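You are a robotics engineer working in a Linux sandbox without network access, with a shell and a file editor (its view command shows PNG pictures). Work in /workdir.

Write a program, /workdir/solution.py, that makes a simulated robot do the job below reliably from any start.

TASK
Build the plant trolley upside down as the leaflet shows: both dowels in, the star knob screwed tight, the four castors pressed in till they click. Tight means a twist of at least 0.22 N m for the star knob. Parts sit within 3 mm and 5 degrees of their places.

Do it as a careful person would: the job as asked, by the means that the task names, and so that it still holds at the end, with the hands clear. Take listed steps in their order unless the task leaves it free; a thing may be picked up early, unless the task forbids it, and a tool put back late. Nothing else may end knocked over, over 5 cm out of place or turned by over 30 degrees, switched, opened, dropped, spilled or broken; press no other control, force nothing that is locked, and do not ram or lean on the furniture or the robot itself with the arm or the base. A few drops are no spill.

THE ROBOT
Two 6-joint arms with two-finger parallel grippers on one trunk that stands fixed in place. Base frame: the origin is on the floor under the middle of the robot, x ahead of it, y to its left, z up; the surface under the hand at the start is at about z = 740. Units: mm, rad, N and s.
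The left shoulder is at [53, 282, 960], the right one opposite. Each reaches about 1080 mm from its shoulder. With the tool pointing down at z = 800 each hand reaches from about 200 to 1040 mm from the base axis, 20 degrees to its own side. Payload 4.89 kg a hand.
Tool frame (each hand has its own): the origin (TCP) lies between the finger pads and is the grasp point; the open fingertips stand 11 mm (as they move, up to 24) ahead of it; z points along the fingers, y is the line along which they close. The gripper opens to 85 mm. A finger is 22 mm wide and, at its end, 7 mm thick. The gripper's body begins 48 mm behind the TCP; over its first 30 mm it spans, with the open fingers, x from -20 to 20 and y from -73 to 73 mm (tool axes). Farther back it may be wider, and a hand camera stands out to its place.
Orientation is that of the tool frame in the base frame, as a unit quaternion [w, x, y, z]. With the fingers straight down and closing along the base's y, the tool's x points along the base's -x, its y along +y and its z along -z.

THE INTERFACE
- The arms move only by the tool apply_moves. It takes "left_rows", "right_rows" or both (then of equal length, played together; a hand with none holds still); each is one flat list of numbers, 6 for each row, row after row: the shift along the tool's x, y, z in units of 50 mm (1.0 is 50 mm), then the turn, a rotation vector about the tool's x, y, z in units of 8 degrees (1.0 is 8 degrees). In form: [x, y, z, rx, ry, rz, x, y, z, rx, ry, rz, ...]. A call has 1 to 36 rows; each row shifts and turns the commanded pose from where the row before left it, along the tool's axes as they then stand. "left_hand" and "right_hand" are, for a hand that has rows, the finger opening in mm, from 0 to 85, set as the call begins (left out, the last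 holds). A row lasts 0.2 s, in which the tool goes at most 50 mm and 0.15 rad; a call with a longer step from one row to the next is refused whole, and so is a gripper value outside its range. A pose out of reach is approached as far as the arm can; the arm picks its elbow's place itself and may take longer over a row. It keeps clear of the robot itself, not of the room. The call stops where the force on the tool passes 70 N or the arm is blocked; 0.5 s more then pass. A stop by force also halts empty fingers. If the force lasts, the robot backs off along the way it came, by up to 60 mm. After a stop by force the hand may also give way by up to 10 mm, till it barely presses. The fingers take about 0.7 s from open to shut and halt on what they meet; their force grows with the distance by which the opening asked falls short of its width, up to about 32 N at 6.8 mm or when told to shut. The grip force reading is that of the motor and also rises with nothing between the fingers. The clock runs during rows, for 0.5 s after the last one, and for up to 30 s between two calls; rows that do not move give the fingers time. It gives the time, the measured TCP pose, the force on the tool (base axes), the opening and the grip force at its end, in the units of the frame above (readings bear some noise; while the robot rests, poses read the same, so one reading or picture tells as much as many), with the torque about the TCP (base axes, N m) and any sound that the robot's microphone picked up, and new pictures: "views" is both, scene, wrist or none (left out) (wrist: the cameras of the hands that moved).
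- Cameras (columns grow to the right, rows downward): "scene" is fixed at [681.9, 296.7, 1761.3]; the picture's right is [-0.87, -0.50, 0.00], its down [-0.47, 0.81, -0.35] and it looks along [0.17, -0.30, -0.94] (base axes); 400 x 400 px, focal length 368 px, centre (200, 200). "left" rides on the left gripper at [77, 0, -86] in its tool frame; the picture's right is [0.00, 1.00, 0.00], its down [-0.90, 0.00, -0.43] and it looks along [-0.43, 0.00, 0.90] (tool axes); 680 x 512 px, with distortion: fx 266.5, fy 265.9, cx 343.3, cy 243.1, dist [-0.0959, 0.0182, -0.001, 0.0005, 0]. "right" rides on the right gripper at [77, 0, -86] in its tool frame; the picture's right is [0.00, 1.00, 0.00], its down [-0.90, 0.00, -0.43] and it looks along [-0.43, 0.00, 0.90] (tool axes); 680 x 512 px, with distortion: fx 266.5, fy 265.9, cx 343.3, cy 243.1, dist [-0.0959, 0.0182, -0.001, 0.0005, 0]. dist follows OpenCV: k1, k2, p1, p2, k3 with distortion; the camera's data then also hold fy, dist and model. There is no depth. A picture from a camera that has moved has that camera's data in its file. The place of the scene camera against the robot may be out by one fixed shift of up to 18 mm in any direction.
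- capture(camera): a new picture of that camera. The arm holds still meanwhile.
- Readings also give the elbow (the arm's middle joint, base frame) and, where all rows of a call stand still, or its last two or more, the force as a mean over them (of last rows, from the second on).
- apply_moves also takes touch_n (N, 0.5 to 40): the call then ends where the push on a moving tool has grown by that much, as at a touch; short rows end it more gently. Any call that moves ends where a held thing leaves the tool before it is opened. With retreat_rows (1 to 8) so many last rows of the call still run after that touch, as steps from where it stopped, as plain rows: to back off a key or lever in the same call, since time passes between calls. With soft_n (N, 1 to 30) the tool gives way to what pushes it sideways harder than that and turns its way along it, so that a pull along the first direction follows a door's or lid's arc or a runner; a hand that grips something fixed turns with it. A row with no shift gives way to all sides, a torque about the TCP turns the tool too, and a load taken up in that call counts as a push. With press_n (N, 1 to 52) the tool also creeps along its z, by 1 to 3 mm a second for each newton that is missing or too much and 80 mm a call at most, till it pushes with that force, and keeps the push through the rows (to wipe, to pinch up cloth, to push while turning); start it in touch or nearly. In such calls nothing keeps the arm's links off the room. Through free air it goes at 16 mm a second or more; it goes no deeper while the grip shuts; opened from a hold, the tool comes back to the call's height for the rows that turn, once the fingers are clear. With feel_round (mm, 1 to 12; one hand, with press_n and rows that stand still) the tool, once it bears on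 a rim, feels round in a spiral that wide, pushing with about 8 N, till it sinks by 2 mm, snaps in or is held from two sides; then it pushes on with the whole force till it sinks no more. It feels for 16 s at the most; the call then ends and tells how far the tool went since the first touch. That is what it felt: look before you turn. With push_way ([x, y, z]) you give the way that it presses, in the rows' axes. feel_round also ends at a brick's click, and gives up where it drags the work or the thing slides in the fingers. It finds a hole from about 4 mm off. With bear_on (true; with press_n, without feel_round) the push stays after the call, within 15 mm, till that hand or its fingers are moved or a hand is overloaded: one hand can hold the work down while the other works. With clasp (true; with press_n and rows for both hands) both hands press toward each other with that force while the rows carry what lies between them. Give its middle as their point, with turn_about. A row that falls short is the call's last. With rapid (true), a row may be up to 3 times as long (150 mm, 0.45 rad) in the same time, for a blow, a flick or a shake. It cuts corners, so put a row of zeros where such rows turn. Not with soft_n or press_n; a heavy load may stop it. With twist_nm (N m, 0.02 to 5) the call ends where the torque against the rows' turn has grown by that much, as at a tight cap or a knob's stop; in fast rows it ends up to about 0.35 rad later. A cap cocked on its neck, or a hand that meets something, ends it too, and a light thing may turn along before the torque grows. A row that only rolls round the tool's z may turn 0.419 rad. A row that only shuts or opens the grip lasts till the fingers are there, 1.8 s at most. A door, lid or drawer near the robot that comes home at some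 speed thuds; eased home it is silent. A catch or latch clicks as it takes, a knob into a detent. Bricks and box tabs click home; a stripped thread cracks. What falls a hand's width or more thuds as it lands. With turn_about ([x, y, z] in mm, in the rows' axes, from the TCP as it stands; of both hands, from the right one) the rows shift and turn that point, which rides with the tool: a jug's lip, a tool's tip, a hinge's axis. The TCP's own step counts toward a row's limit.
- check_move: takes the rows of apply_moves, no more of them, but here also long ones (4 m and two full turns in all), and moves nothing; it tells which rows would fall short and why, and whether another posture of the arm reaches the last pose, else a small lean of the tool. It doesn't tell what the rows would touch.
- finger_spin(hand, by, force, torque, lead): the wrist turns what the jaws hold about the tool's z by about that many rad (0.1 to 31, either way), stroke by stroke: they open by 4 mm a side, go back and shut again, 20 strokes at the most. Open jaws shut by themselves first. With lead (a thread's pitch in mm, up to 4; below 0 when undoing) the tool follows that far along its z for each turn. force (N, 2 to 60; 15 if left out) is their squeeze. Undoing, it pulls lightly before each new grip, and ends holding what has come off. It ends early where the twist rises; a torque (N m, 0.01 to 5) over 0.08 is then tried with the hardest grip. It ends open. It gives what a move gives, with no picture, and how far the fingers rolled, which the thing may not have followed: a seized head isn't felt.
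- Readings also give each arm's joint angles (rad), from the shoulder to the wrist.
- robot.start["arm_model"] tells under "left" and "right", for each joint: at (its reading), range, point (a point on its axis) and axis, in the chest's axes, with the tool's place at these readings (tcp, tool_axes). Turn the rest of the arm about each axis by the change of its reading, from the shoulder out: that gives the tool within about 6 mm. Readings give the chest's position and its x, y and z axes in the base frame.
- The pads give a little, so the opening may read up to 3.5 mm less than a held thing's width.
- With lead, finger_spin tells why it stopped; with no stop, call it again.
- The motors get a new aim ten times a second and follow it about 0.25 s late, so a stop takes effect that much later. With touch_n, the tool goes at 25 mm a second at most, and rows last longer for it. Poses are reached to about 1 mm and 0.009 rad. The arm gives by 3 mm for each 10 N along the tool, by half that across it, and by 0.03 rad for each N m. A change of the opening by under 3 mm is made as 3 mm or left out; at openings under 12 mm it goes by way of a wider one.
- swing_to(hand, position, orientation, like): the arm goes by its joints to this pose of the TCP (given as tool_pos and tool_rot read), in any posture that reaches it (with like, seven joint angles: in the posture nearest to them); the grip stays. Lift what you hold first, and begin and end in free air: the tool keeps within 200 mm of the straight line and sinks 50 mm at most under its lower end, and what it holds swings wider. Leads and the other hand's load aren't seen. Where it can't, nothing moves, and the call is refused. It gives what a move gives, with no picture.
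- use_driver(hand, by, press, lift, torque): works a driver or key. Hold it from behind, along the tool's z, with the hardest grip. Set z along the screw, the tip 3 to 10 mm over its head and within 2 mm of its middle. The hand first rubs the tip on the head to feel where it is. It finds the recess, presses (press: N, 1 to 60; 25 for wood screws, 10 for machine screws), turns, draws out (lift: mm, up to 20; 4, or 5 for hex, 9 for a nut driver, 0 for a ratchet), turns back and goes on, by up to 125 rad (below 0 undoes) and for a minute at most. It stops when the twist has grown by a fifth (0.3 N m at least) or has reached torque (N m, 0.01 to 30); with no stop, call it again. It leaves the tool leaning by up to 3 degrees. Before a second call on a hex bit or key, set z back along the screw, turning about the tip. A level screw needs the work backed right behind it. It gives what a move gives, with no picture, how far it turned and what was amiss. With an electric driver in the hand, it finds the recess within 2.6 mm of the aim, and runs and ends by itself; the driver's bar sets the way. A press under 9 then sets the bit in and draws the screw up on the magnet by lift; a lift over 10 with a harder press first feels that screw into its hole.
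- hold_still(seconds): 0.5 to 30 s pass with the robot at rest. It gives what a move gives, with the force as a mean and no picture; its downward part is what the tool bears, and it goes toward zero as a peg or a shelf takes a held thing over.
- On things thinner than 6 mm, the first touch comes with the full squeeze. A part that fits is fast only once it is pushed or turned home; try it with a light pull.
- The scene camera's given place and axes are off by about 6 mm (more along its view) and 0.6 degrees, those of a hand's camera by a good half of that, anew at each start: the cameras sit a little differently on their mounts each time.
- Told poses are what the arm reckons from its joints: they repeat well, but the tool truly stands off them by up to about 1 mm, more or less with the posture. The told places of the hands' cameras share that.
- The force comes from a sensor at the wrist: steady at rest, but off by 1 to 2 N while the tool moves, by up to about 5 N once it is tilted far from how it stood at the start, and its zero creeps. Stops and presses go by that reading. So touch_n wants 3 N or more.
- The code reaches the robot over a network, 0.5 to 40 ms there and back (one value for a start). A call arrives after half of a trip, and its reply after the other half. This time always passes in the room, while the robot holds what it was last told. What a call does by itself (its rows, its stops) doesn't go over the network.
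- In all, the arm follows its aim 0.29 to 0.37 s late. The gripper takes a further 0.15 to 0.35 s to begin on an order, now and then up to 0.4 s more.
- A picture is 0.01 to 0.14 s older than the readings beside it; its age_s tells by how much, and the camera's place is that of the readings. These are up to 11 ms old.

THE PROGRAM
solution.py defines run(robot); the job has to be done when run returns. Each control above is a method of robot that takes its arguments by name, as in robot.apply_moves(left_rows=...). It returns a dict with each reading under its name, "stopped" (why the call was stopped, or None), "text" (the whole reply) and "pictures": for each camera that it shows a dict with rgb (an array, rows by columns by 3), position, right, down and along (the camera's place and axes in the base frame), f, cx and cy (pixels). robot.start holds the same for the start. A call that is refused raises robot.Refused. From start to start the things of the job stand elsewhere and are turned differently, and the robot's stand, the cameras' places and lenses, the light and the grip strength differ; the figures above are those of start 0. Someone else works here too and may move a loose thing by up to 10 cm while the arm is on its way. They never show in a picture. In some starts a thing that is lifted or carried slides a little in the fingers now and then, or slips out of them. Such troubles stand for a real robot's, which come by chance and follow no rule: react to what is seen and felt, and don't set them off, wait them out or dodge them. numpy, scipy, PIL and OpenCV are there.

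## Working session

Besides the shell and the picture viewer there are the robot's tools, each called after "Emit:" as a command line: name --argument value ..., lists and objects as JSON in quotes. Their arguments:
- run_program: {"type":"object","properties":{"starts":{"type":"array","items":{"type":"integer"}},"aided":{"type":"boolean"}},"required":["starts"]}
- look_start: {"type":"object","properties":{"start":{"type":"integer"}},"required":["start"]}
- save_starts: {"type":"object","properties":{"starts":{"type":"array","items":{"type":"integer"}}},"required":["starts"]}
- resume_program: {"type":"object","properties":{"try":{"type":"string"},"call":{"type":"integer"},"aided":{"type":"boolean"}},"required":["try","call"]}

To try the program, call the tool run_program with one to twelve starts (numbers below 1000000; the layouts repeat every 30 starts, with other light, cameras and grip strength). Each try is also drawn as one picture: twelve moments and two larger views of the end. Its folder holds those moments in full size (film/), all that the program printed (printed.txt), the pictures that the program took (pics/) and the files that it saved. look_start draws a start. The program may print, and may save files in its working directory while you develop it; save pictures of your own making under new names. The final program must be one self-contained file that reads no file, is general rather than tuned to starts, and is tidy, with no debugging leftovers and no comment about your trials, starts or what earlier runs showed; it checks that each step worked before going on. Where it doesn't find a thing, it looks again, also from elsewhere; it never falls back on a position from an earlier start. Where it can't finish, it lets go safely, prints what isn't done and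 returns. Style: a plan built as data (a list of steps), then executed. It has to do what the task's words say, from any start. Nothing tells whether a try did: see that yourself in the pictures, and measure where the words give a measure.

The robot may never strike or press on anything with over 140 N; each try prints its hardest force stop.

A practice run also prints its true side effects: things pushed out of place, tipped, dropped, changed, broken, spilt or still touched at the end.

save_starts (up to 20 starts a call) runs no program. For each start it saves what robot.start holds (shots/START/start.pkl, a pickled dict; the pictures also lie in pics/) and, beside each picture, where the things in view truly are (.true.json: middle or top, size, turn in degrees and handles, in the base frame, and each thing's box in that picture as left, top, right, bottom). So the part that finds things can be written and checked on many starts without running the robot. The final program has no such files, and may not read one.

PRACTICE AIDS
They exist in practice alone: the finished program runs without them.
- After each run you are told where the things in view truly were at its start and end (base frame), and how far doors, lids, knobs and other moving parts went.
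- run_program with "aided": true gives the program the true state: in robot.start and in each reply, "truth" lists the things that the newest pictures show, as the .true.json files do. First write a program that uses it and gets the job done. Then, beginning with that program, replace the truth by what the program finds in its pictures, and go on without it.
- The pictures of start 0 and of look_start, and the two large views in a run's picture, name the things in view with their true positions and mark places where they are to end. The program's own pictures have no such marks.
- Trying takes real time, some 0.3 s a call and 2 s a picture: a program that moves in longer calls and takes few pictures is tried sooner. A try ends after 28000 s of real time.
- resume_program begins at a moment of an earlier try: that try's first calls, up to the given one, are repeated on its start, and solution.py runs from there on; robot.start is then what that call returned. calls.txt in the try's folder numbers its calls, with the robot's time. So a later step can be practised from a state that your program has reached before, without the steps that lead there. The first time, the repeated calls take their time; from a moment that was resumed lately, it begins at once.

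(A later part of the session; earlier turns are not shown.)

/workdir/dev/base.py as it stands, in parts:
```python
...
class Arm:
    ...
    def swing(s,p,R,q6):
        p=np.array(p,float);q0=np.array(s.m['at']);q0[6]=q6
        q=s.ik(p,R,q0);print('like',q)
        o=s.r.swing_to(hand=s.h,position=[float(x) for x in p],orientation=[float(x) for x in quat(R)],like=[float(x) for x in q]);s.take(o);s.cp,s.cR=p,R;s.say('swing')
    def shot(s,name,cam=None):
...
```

View /tmp/m.png

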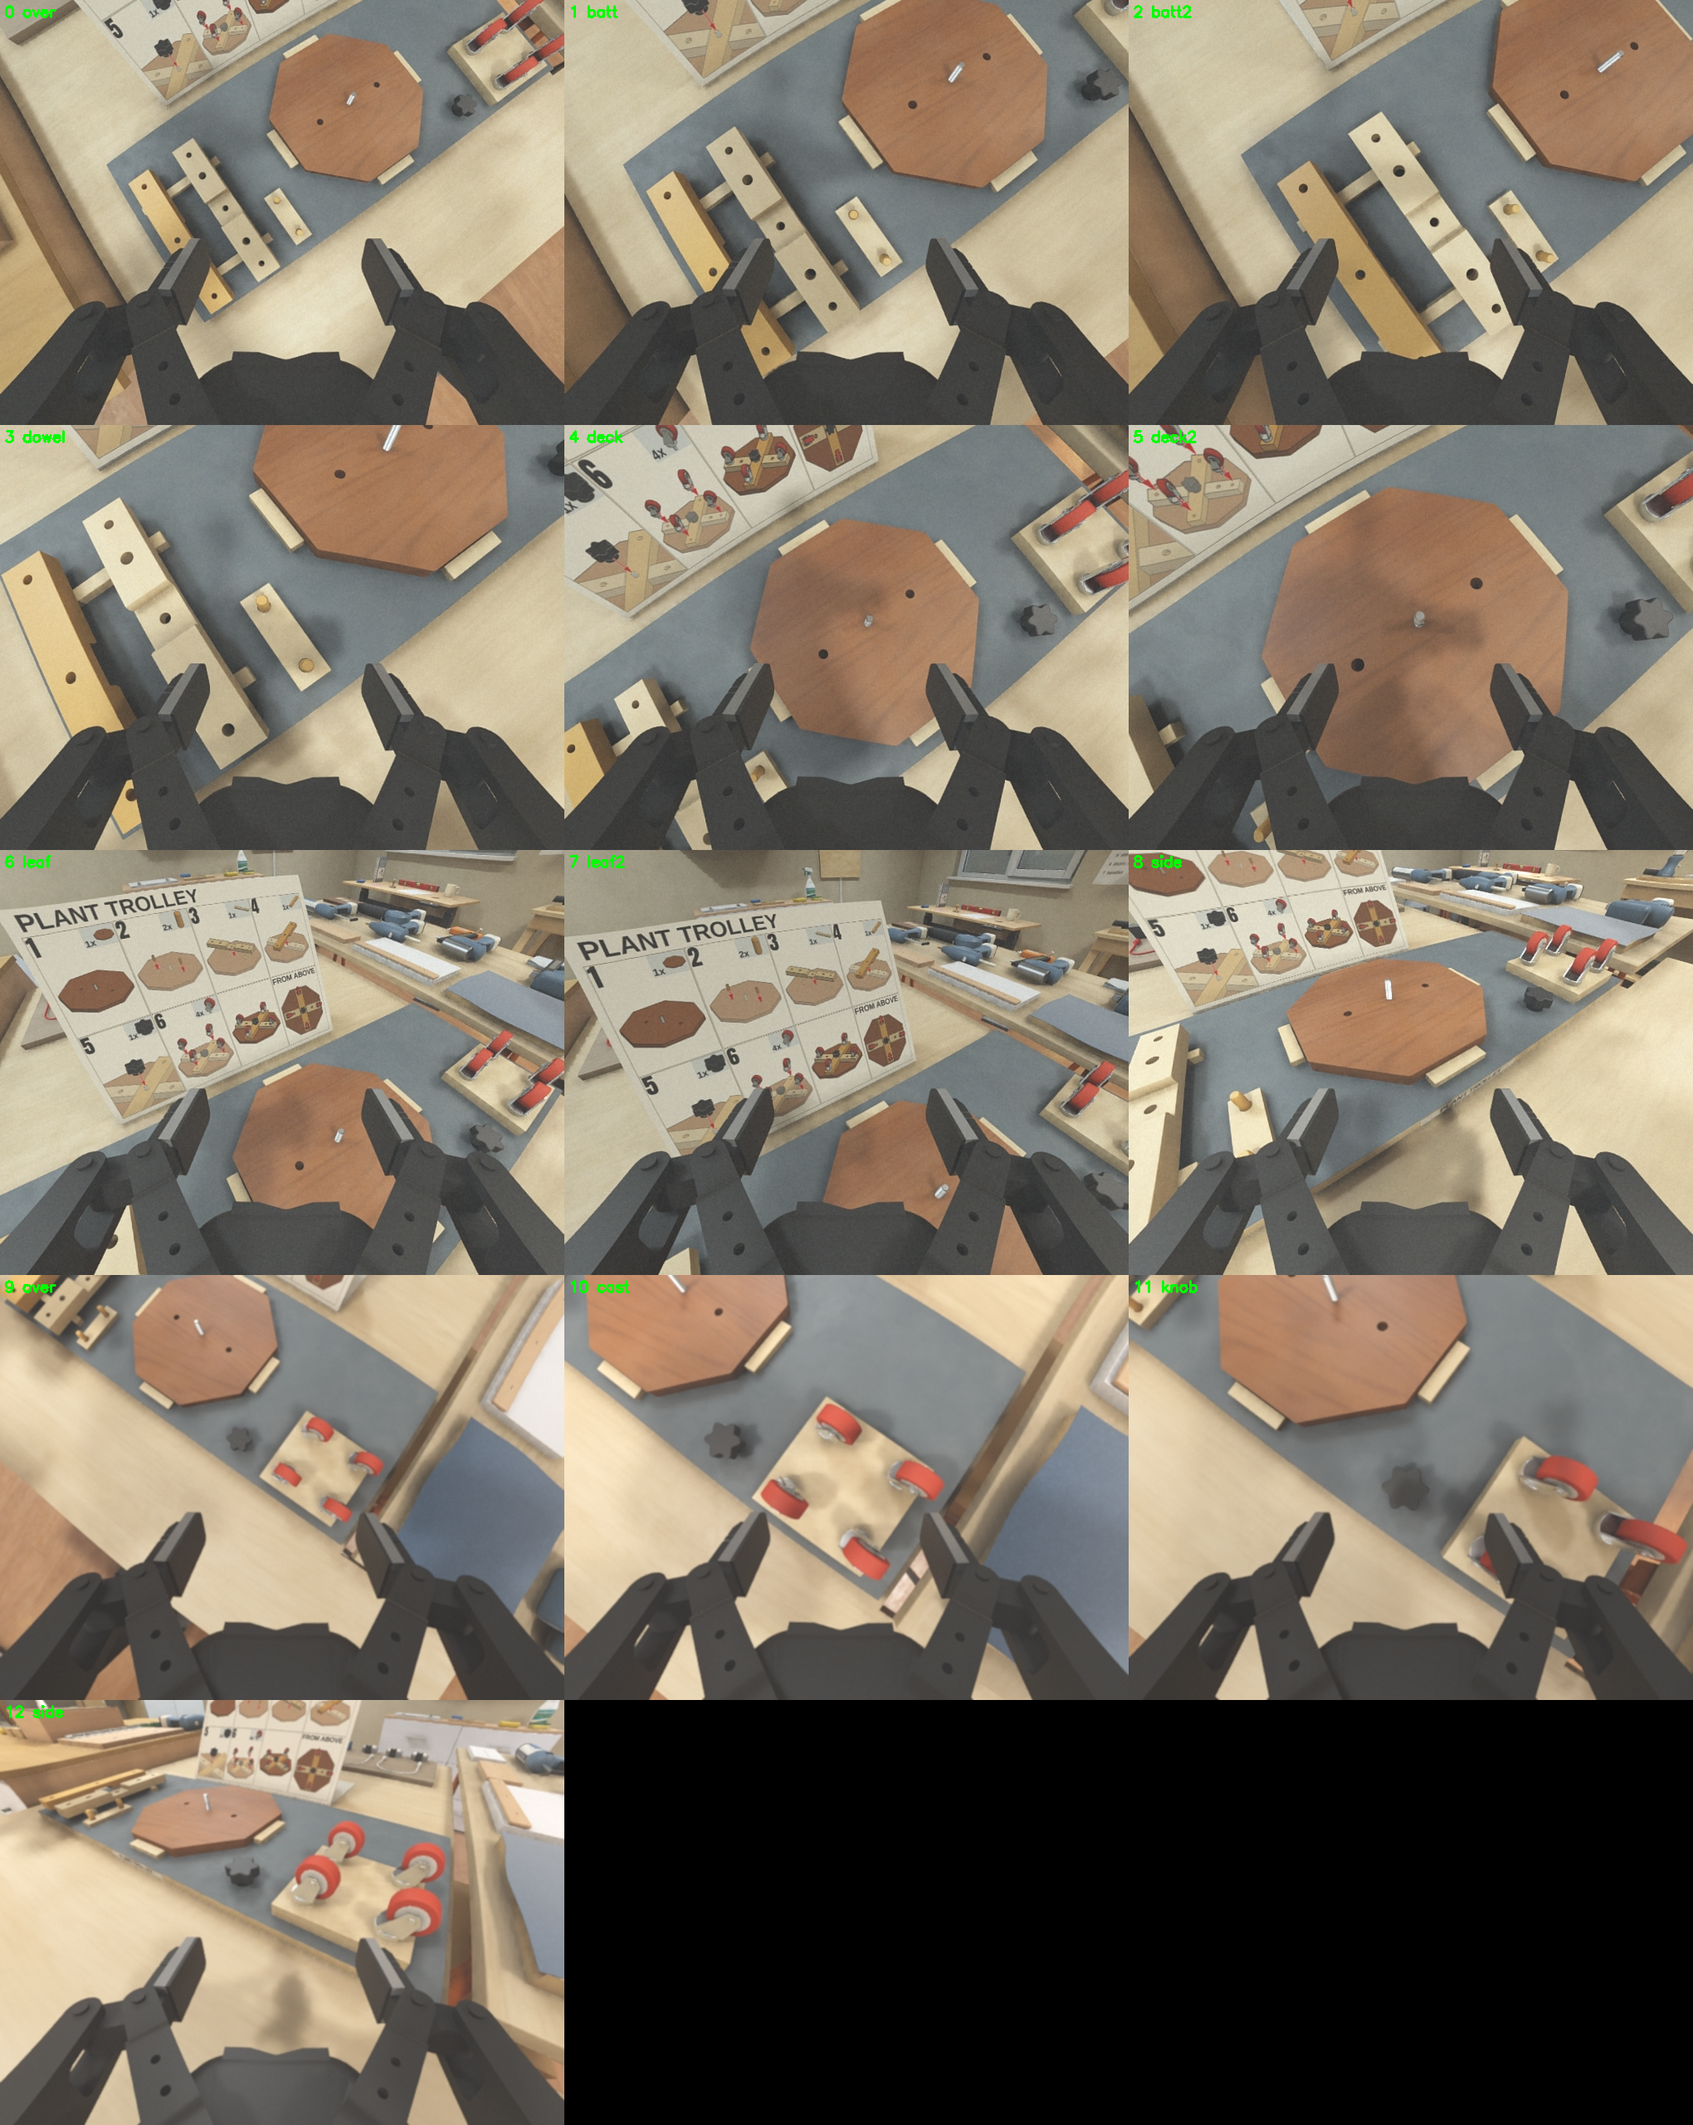

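```bash
cd /workdir && python3 - <<'E'
import pickle,cv2,numpy as np
log=pickle.load(open('runs/004_start0/log.pkl','rb'))
def crop(i,x,y,w,h,s): return cv2.resize(log[i]['pic']['rgb'][y:y+h,x:x+w,::-1],None,fx=s,fy=s,interpolation=cv2.INTER_CUBIC)
a=crop(7,150,80,300,220,4);b=crop(12,250,130,300,220,4)
c=crop(8,380,40,300,220,4);d=crop(4,80,0,300,220,4)
cv2.imwrite('/tmp/a.png',cv2.resize(np.vstack([np.hstack([a,b]),np.hstack([c,d])]),None,fx=.75,fy=.75,interpolation=cv2.INTER_AREA))
E
```

```text
(no output)
```

View /tmp/a.png

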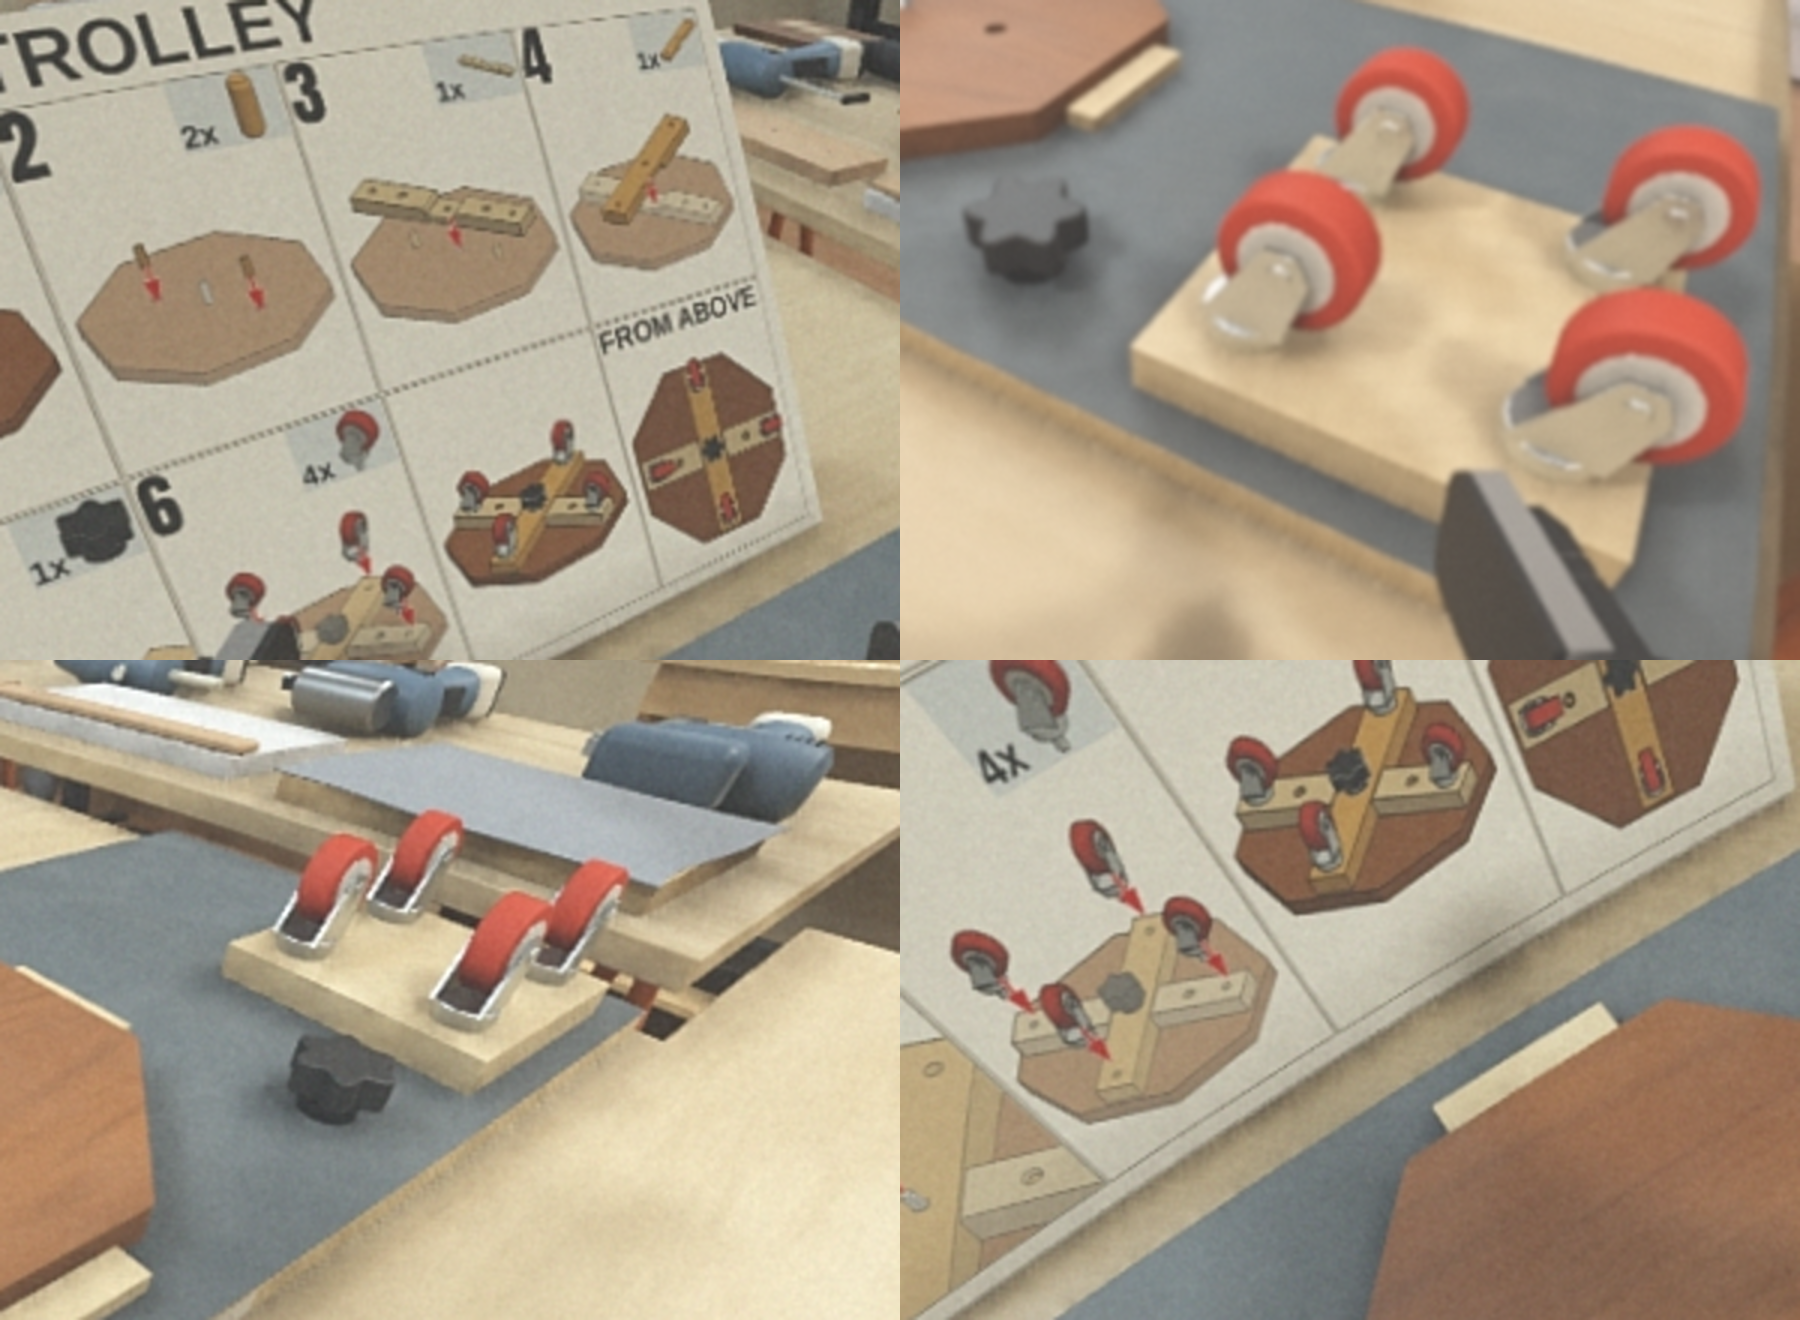

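```bash
cd /workdir && cat > dev/vis0.py <<'E'
import numpy as np,cv2,pickle
from scipy.spatial.transform import Rotation as Rot
from scipy.optimize import least_squares
from scipy.ndimage import map_coordinates
np.set_printoptions(precision=2,suppress=True,linewidth=170)
def rv(v): return Rot.from_rotvec(v).as_matrix()
def cam(pic,m=np.zeros(6)):
    A=np.array([pic['right'],pic['down'],pic['along']]).T;u,_,v=np.linalg.svd(A);A=u@v
    return np.array(pic['position'])+A@m[:3],A@rv(m[3:6])
def proj(pic,P,m=np.zeros(6)):
    c,A=cam(pic,m);X=(np.asarray(P,float)-c)@A;x=X[...,0]/X[...,2];y=X[...,1]/X[...,2]
    k1,k2,p1,p2,k3=pic.get('dist',np.zeros(5));r=x*x+y*y;g=1+r*(k1+r*(k2+r*k3))
    return np.stack([pic['f']*(x*g+2*p1*x*y+p2*(r+2*x*x))+pic['cx'],pic.get('fy',pic['f'])*(y*g+p1*(r+2*y*y)+2*p2*x*y)+pic['cy']],-1)
def ortho(pic,x0,x1,y0,y1,z,s,m=np.zeros(6)):
    X,Y=np.meshgrid(np.arange(x1,x0,-s),np.arange(y1,y0,-s),indexing='ij')
    uv=proj(pic,np.stack([X,Y,X*0+z],-1),m).astype(np.float32)
    return cv2.remap(pic['rgb'],uv[...,0],uv[...,1],cv2.INTER_CUBIC)
def hole(pic,uv,r):
    g=cv2.GaussianBlur(pic['rgb'].astype(np.float32).sum(2),(0,0),0.6)
    u,v=np.round(uv).astype(int);w=int(r*1.5+9)
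    if u<w or v<w or u>679-w or v>511-w:return None
    p=g[v-w:v+w+1,u-w:u+w+1];s=cv2.GaussianBlur(p,(0,0),r*.5)-cv2.GaussianBlur(p,(0,0),r*1.3);j,i=np.unravel_index(s.argmin(),s.shape)
    c=np.array([u-w+i,v-w+j],float);a=np.linspace(0,2*np.pi,32,endpoint=False);d=np.stack([np.cos(a),np.sin(a)],1);t=np.arange(r*.3,r*1.8,.1)
    for it in range(3):
        S=c+d[:,None]*t[None,:,None];pr=map_coordinates(g,[S[...,1],S[...,0]],order=3,mode='nearest');k=np.diff(pr,axis=1).argmax(1);E=c+d*(t[k]+.05)[:,None]
        e=cv2.fitEllipse(E.astype(np.float32));c=np.array(e[0])
    return c,e[1]
E
cat > dev/ba.py <<'E'
from vis0 import *
log=pickle.load(open('/workdir/runs/004_start0/log.pkl','rb'))
P={'dL':(965,100,770),'dR':(965,-20,770),'l0':(835,302,783),'l1':(875,302,783),'l2':(935,302,774),'l3':(995,302,783),'l4':(1035,302,783),'u0':(835,388,783),'u1':(935,388,783),'u2':(1035,388,783)}
vis={0:'dL dR l0 l1 l2 l3 l4 u0 u1 u2',1:'dL dR l0 l1 l2 l3 l4 u0 u2',2:'dL dR l1 l2 l3 l4 u1 u2',3:'dL l1 l2 l3 l4 u1 u2',4:'dL dR l4',5:'dL dR',6:'dL',8:'dL dR l3'}
obs=[]
for i,ns in vis.items():
    pic=log[i]['pic']
    for n in ns.split():
        D=np.linalg.norm(np.array(P[n])-pic['position']);h=hole(pic,proj(pic,P[n]),4.7*266/D)
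        if h is None:continue
        obs.append((i,n,h[0]));Z=(np.array(P[n])-pic['position'])@pic['along']
        if i in(2,3,5):print(i,n,h[0],h[0]-proj(pic,P[n]),np.array(h[1])*Z/266)
N=list(P)
def f(x):
    return np.concatenate([proj(log[i]['pic'],x[6+3*N.index(n):9+3*N.index(n)],x[:6])-uv for i,n,uv in obs]+[x[:3]/30,x[3:6]/.06])
s=least_squares(f,np.r_[np.zeros(6),np.ravel([P[n] for n in N])],loss='soft_l1',f_scale=.5,x_scale='jac')
print(s.x[:3],np.degrees(s.x[3:6]))
for k,n in enumerate(N):print(n,s.x[6+3*k:9+3*k])
r=s.fun[:-6].reshape(-1,2)
for i in vis:print(i,np.array([r[k] for k,o in enumerate(obs) if o[0]==i]).ravel())
np.save('/tmp/m.npy',s.x[:6])
E
cd dev; python3 ba.py
```

```text
2 dL [524.64 113.64] [ 0.72 -0.48] [8.34 9.77]
2 dR [608.82  54.98] [ 1.05 -0.72] [7.69 9.43]
2 l1 [413.6  330.25] [ 0.81 -0.17] [10.95 11.24]
2 l2 [367.88 267.19] [ 0.54 -0.24] [8.65 8.98]
2 l3 [325.36 205.43] [ 0.76 -0.18] [11.26 11.34]
2 l4 [297.32 165.89] [ 0.65 -0.27] [8.32 8.78]
2 u1 [278.61 330.64] [ 0.75 -0.22] [9.07 9.25]
2 u2 [209.92 226.44] [ 0.71 -0.14] [8.39 8.9 ]
3 dL [409.1   58.81] [ 0.88 -0.59] [ 7.85 10.09]
3 l1 [241.27 297.5 ] [  3.68 -12.12] [10.94 13.5 ]
3 l2 [198.63 232.34] [ 0.86 -0.24] [8.3  9.23]
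3 l3 [152.42 159.99] [ 0.64 -0.34] [ 8.97 11.07]
3 l4 [130.8  119.64] [ 0.54 -0.43] [6.46 8.36]
3 u1 [ 84.9  304.22] [ 0.83 -0.16] [7.21 8.89]
3 u2 [ 32.95 186.06] [ 0.54 -0.33] [6.35 8.35]
5 dL [275.51 288.61] [ 0.74 -0.27] [10.35 10.68]
5 dR [418.6  190.39] [ 0.62 -0.13] [ 9.76 10.71]
[-2.79  0.29  1.82] [-0.15  0.03 -0.06]
dL [966.04 101.95 768.14]
dR [966.09 -17.97 768.3 ]
l0 [835.82 303.92 780.86]
l1 [875.6  303.56 779.8 ]
l2 [935.88 303.98 771.97]
l3 [995.76 304.02 781.14]
l4 [1035.77  304.03  781.03]
u0 [835.66 390.18 780.42]
u1 [935.78 389.98 781.14]
u2 [1035.63  389.93  781.13]
0 [-0.11  0.13 -0.12  0.19  0.04 -0.01  0.53 -0.07 -0.06  0.03  0.06  0.12 -0.01  0.06 -0.02 -0.01  0.07  0.01  0.04  0.07]
1 [ 0.23 -0.08  0.34 -0.12 -0.03  0.    0.75 -0.31 -0.12 -0.   -0.09 -0.06 -0.1  -0.13  0.01  0.   -0.23 -0.05]
2 [ 0.02  0.08 -0.02  0.15 -0.06 -0.63  0.09 -0.11  0.01 -0.06  0.12 -0.01 -0.01 -0.11  0.12 -0.13]
3 [ 0.05  0.08 -1.08 11.86  0.04  0.09  0.01  0.13  0.07  0.13 -0.04  0.09  0.03  0.13]
4 [-0.24 -0.05 -0.3   0.05 -0.12 -0.05]
5 [-0.03 -0.06  0.1  -0.18]
6 [ 0.04 -0.04]
8 [ 0.01  0.   -0.04  0.03  0.03 -0.11]
```

```bash
cd /workdir/dev && cat > c1.py <<'E'
from vis0 import *
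for s in range(12):
    d=pickle.load(open(f'/workdir/shots/{s}/start.pkl','rb'));out=''
    for h in ['left','right']:
        pic=d['pictures'][h];w,x,y,z=d[h+'_tool_rot'];R=Rot.from_quat([x,y,z,w]).as_matrix()
        out+=f" {(pic['position']-d[h+'_tool_pos'])@R} {pic['along']@R*10} {pic['right']@R*10} {pic['f']} {pic['cx']}"
    print(s,out)
ims=[]
for s in range(8):
    d=pickle.load(open(f'/workdir/shots/{s}/start.pkl','rb'))
    pic=d['pictures']['left'];im=cv2.resize(pic['rgb'][:,:,::-1],None,fx=3,fy=3,interpolation=cv2.INTER_CUBIC)
    P=np.array([(835,302,783),(875,302,783),(935,302,774),(995,302,783),(1035,302,783),(835,388,783),(935,388,783),(1035,388,783),(965,100,770)])
    for u in proj(pic,P):cv2.circle(im,tuple(np.round((u+.5)*3).astype(int)),2,(0,0,255),-1)
    ims.append(im[780:1300,660:1460])
cv2.imwrite('/tmp/a.png',cv2.resize(np.vstack([np.hstack(ims[i:i+3]) for i in (0,3)]),None,fx=.75,fy=.75,interpolation=cv2.INTER_AREA))
E
python3 c1.py
```

```text
0  [ 77.2  -0.2 -84.9] [-4.3   0.01  9.03] [ 0.01 10.   -0.01] 266.5 343.3 [ 77.1   -0.37 -86.9 ] [-4.31  0.02  9.02] [ 0.01 10.   -0.01] 266.5 343.3
1  [ 76.63   0.1  -85.45] [-4.3   0.01  9.03] [-0.01 10.   -0.01] 266.5 343.3 [ 76.57  -0.21 -86.45] [-4.31  0.02  9.03] [ 0.01 10.   -0.01] 266.5 343.3
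2  [ 77.3   0.2 -84.6] [-4.29  0.01  9.03] [ 0.   10.   -0.01] 266.5 343.3 [ 76.6    0.35 -86.8 ] [-4.3   0.01  9.03] [ 0.01 10.   -0.01] 266.5 343.3
3  [ 76.8   0.6 -85.2] [-4.3  -0.01  9.03] [-0.01 10.    0.01] 266.5 343.3 [ 77.03   0.3  -86.75] [-4.3  -0.01  9.03] [-0.01 10.    0.01] 266.5 343.3
4  [ 77.     0.28 -85.4 ] [-4.32 -0.    9.02] [-0.01 10.   -0.  ] 266.5 343.3 [ 77.   -0.3 -86.6] [-4.32 -0.    9.02] [ 0.01 10.    0.  ] 266.5 343.3
5  [ 76.4   0.3 -85.4] [-4.29 -0.01  9.03] [-0.   10.    0.01] 266.5 343.3 [ 76.5    0.05 -86.7 ] [-4.3  -0.    9.03] [ 0.   10.    0.01] 266.5 343.3
6  [ 76.5   0.4 -84.9] [-4.31 -0.01  9.03] [-0.01 10.    0.  ] 266.5 343.3 [ 76.93   0.4  -86.75] [-4.31 -0.01  9.03] [-0.01 10.    0.01] 266.5 343.3
7  [ 77.1  -0.3 -85.4] [-4.3  -0.    9.03] [ 0.01 10.    0.01] 266.5 343.3 [ 76.97  -0.4  -86.75] [-4.3  -0.01  9.03] [ 0.01 10.    0.02] 266.5 343.3
8  [ 76.5   -0.03 -85.4 ] [-4.29 -0.01  9.03] [-0.01 10.    0.01] 266.5 343.3 [ 77.07   0.25 -86.45] [-4.3   0.01  9.03] [ 0.01 10.   -0.01] 266.5 343.3
9  [ 76.2   0.  -85.2] [-4.3  -0.01  9.03] [ 0.   10.    0.01] 266.5 343.3 [ 76.57   0.25 -86.75] [-4.3  -0.    9.03] [-0.   10.    0.01] 266.5 343.3
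10  [ 76.4    0.15 -85.6 ] [-4.32 -0.03  9.02] [-0.02 10.    0.02] 266.5 343.3 [ 77.     0.35 -86.4 ] [-4.32 -0.02  9.02] [-0.02 10.    0.01] 266.5 343.3
11  [ 76.63  -0.2  -85.35] [-4.31 -0.01  9.02] [ 0.   10.    0.01] 266.5 343.3 [ 76.6   0.2 -86.7] [-4.31 -0.    9.02] [ 0.   10.    0.01] 266.5 343.3
```

View /tmp/a.png

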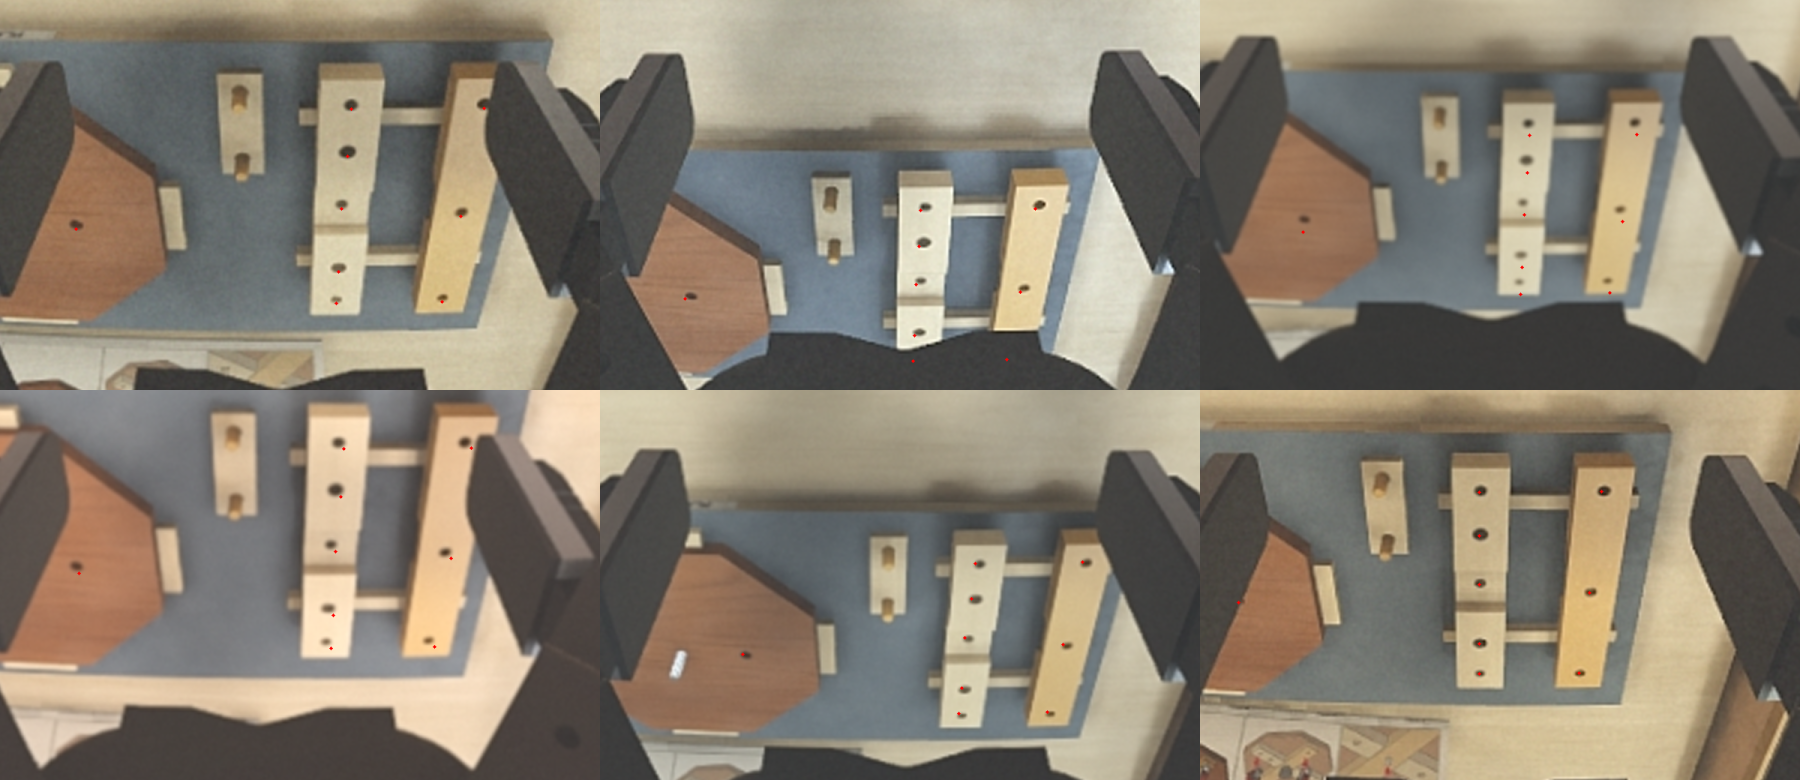

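```bash
cd /workdir/dev && cat > c2.py <<'E'
from vis0 import *
log=pickle.load(open('/workdir/runs/004_start0/log.pkl','rb'))
for e in log:
    o=e['o'];h=e['hand'];pic=e['pic'];w,x,y,z=o[h+'_tool_rot'];R=Rot.from_quat([x,y,z,w]).as_matrix()
    print(h,(pic['position']-o[h+'_tool_pos'])@R,pic['along']@R*10,pic['right']@R*10)
ims=[]
for i in (0,8):
    e=log[i];o=e['o'];h=e['hand'];pic=e['pic'];w,x,y,z=o[h+'_tool_rot'];R=Rot.from_quat([x,y,z,w]).as_matrix();p=np.array(o[h+'_tool_pos'])
    S=6;im=cv2.resize(pic['rgb'][:,:,::-1],None,fx=S,fy=S,interpolation=cv2.INTER_CUBIC);im=cv2.convertScaleAbs(im,alpha=1.4)
    for s in(-1,1):
        pts=np.array([(-11,42.6,-26),(-11,42.6,11),(11,42.6,11),(11,49.6,11),(11,49.6,-26),(11,42.6,-26)])*[1,s,1]
        for u in proj(pic,p+pts@R.T):cv2.circle(im,tuple(np.round((u+.5)*S).astype(int)),3,(0,0,255),-1)
    ims.append(np.hstack([im[275*S:385*S,170*S:270*S],im[275*S:385*S,420*S:520*S]]))
cv2.imwrite('/tmp/a.png',np.vstack(ims))
E
python3 c2.py
```

```text
Traceback (most recent call last):
  File "/workdir/dev/c2.py", line 4, in <module>
    o=e['o'];h=e['hand'];pic=e['pic'];w,x,y,z=o[h+'_tool_rot'];R=Rot.from_quat([x,y,z,w]).as_matrix()
                                              ~^^^^^^^^^^^^^^^
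KeyError: 'left_tool_rot'
```

View /tmp/a.png

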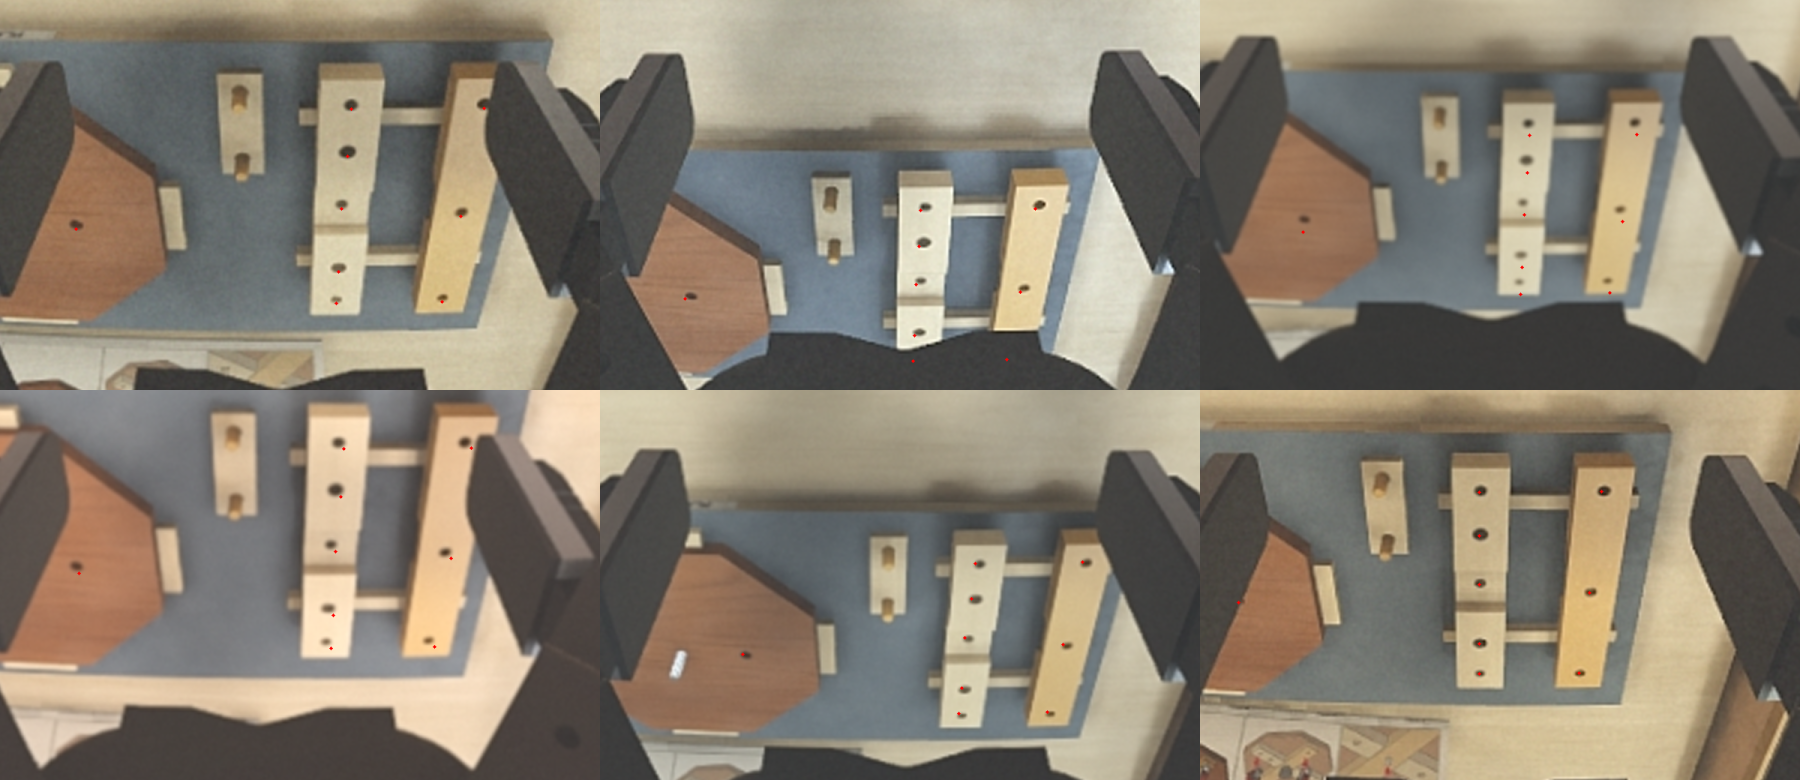

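```bash
cd /workdir/dev && cat > c2.py <<'E'
from vis0 import *
log=pickle.load(open('/workdir/runs/004_start0/log.pkl','rb'))
print(log[0]['o'])
ims=[]
for i in (0,8):
    e=log[i];pic=dict(e['pic'],position=np.array([77,0,-86.]),right=[0,1,0],down=[-.9026,0,-.4305],along=[-.4305,0,.9026])
    S=6;im=cv2.resize(pic['rgb'][:,:,::-1],None,fx=S,fy=S,interpolation=cv2.INTER_CUBIC);im=cv2.convertScaleAbs(im,alpha=1.4)
    for s in(-1,1):
        pts=np.array([(-11,42.6,-26),(-11,42.6,11),(11,42.6,11),(11,49.6,11),(11,49.6,-26),(11,42.6,-26)])*[1,s,1]
        for u in proj(pic,pts):cv2.circle(im,tuple(np.round((u+.5)*S).astype(int)),3,(0,0,255),-1)
    ims.append(np.hstack([im[275*S:385*S,170*S:270*S],im[275*S:385*S,420*S:520*S]]))
cv2.imwrite('/tmp/a.png',np.vstack(ims))
E
python3 c2.py; sed -n 1,12p ../runs/004_start0/calls.txt | cut -c1-250
```

```text
{'stopped': None, 'text': 'taken', 'taken': ''}
1 3.7 s swing_to
2 3.8 s capture
3 5.0 s apply_moves
4 5.1 s capture
5 6.4 s apply_moves
6 6.4 s capture
7 7.7 s apply_moves
8 7.7 s capture
9 9.4 s apply_moves
10 9.5 s capture
11 10.6 s apply_moves
12 10.6 s capture
```

View /tmp/a.png

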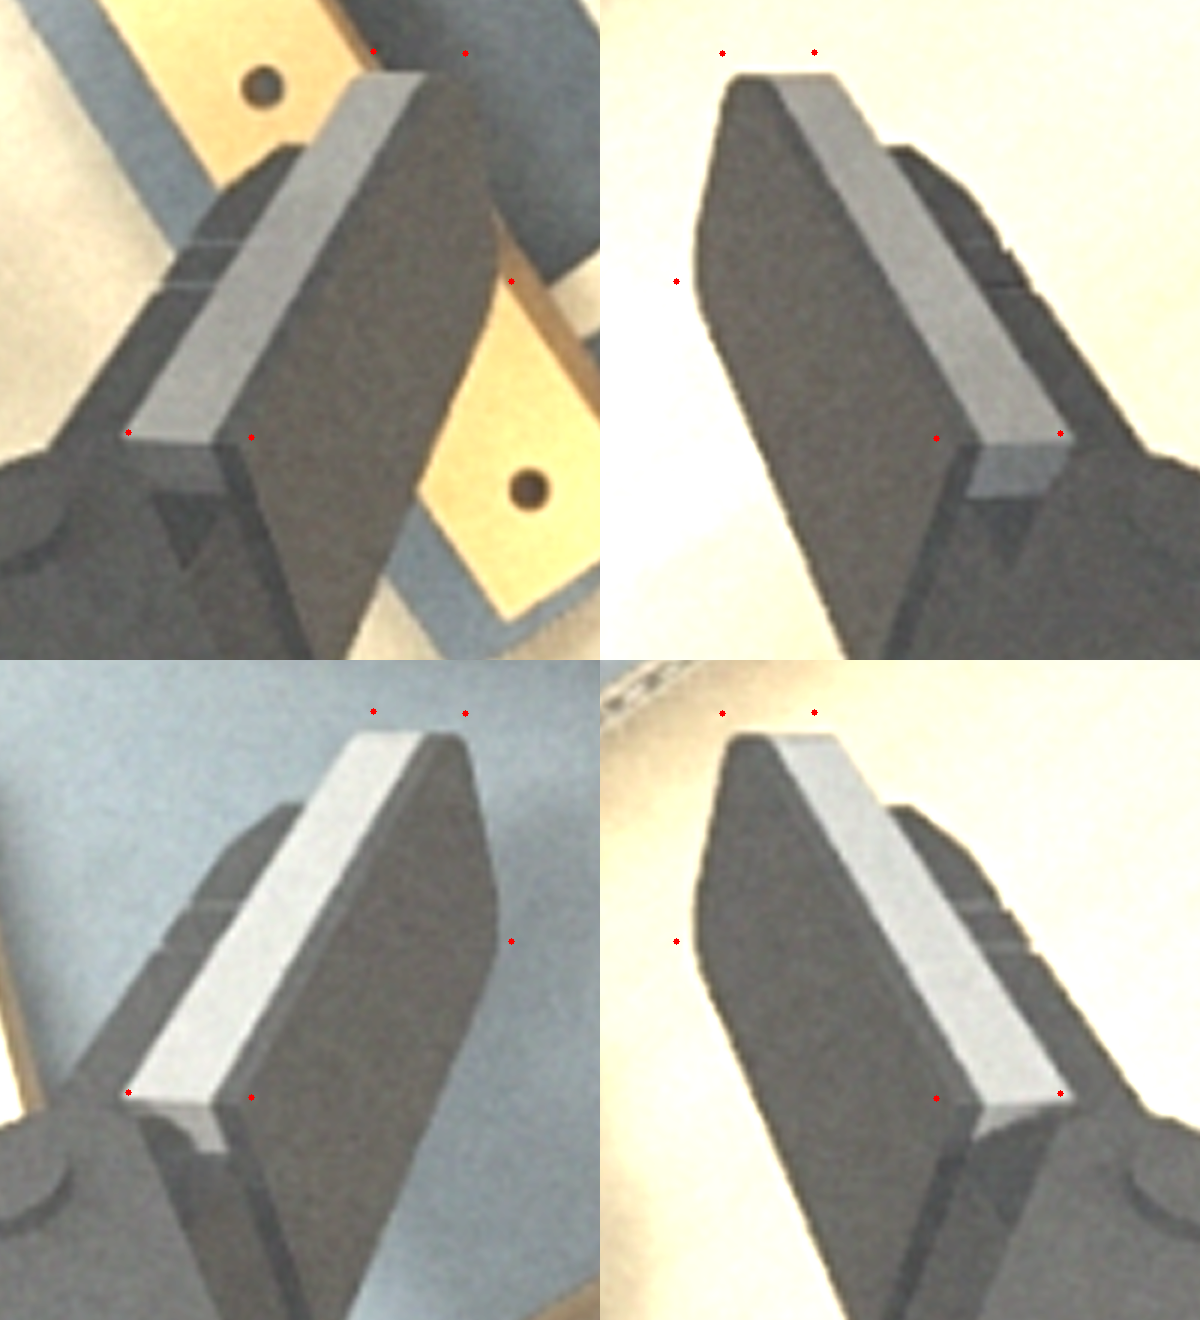

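```bash
cd /workdir/dev && cat > c3.py <<'E'
from vis0 import *
log=pickle.load(open('/workdir/runs/004_start0/log.pkl','rb'))
m=np.array([0,0,0,np.radians(-.06),np.radians(-.15),0])
a=np.linspace(0,2*np.pi,49)
def circ(c,r,ax='z'):
    z=a*0;return np.array(c)+r*(np.stack([np.cos(a),np.sin(a),z],1) if ax=='z' else np.stack([z,np.cos(a),np.sin(a)],1))
def rect(x0,x1,y0,y1,z):return np.array([(x0,y0,z),(x1,y0,z),(x1,y1,z),(x0,y1,z),(x0,y0,z)])
W=[rect(825,915,215,245,767),circ((840,230,781),4),circ((840,230,767),5),circ((900,230,781),4),circ((900,230,767),5),circ((965,40,797),3),circ((965,40,770),4),circ((850,-130,778),20.5),circ((850,-130,766),20.5),circ((850,-130,755),11)]
for x in(845,925):
    for y in(-224,-309):
        W+=[circ((x-8,y-4.5,805),18,'x'),circ((x+8,y-4.5,805),18,'x'),circ((x,y+9.5,772),13)]
W+=[rect(820,950,-325,-190,769)]
def view(i,c,w,S):
    pic=log[i]['pic'];u,v=np.round(proj(pic,c,m)).astype(int);u=np.clip(u,w,679-w);v=np.clip(v,w,511-w)
    im=cv2.resize(pic['rgb'][v-w:v+w,u-w:u+w,::-1],None,fx=S,fy=S,interpolation=cv2.INTER_CUBIC)
    for P in W:
        if (((P-pic['position'])@pic['along'])/np.linalg.norm(P-pic['position'],axis=1)).min()<.5:continue
        q=np.concatenate([np.linspace(P[k],P[k+1],6) for k in range(len(P)-1)]) if len(P)<10 else P
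        for z in (proj(pic,q,m)-[u-w,v-w]+.5)*S-.5:cv2.circle(im,tuple(np.round(z).astype(int)),1,(0,255,0),-1)
    return im
ims=[view(3,(870,230,770),75,4),view(8,(900,230,770),50,6),view(8,(965,40,780),30,10),view(8,(850,-130,770),30,10),view(8,(885,-260,790),75,4),view(5,(850,-130,770),50,6)]
cv2.imwrite('/tmp/a.png',np.vstack([np.hstack(ims[:3]),np.hstack(ims[3:])]))
E
python3 c3.py
```

```text
(no output)
```

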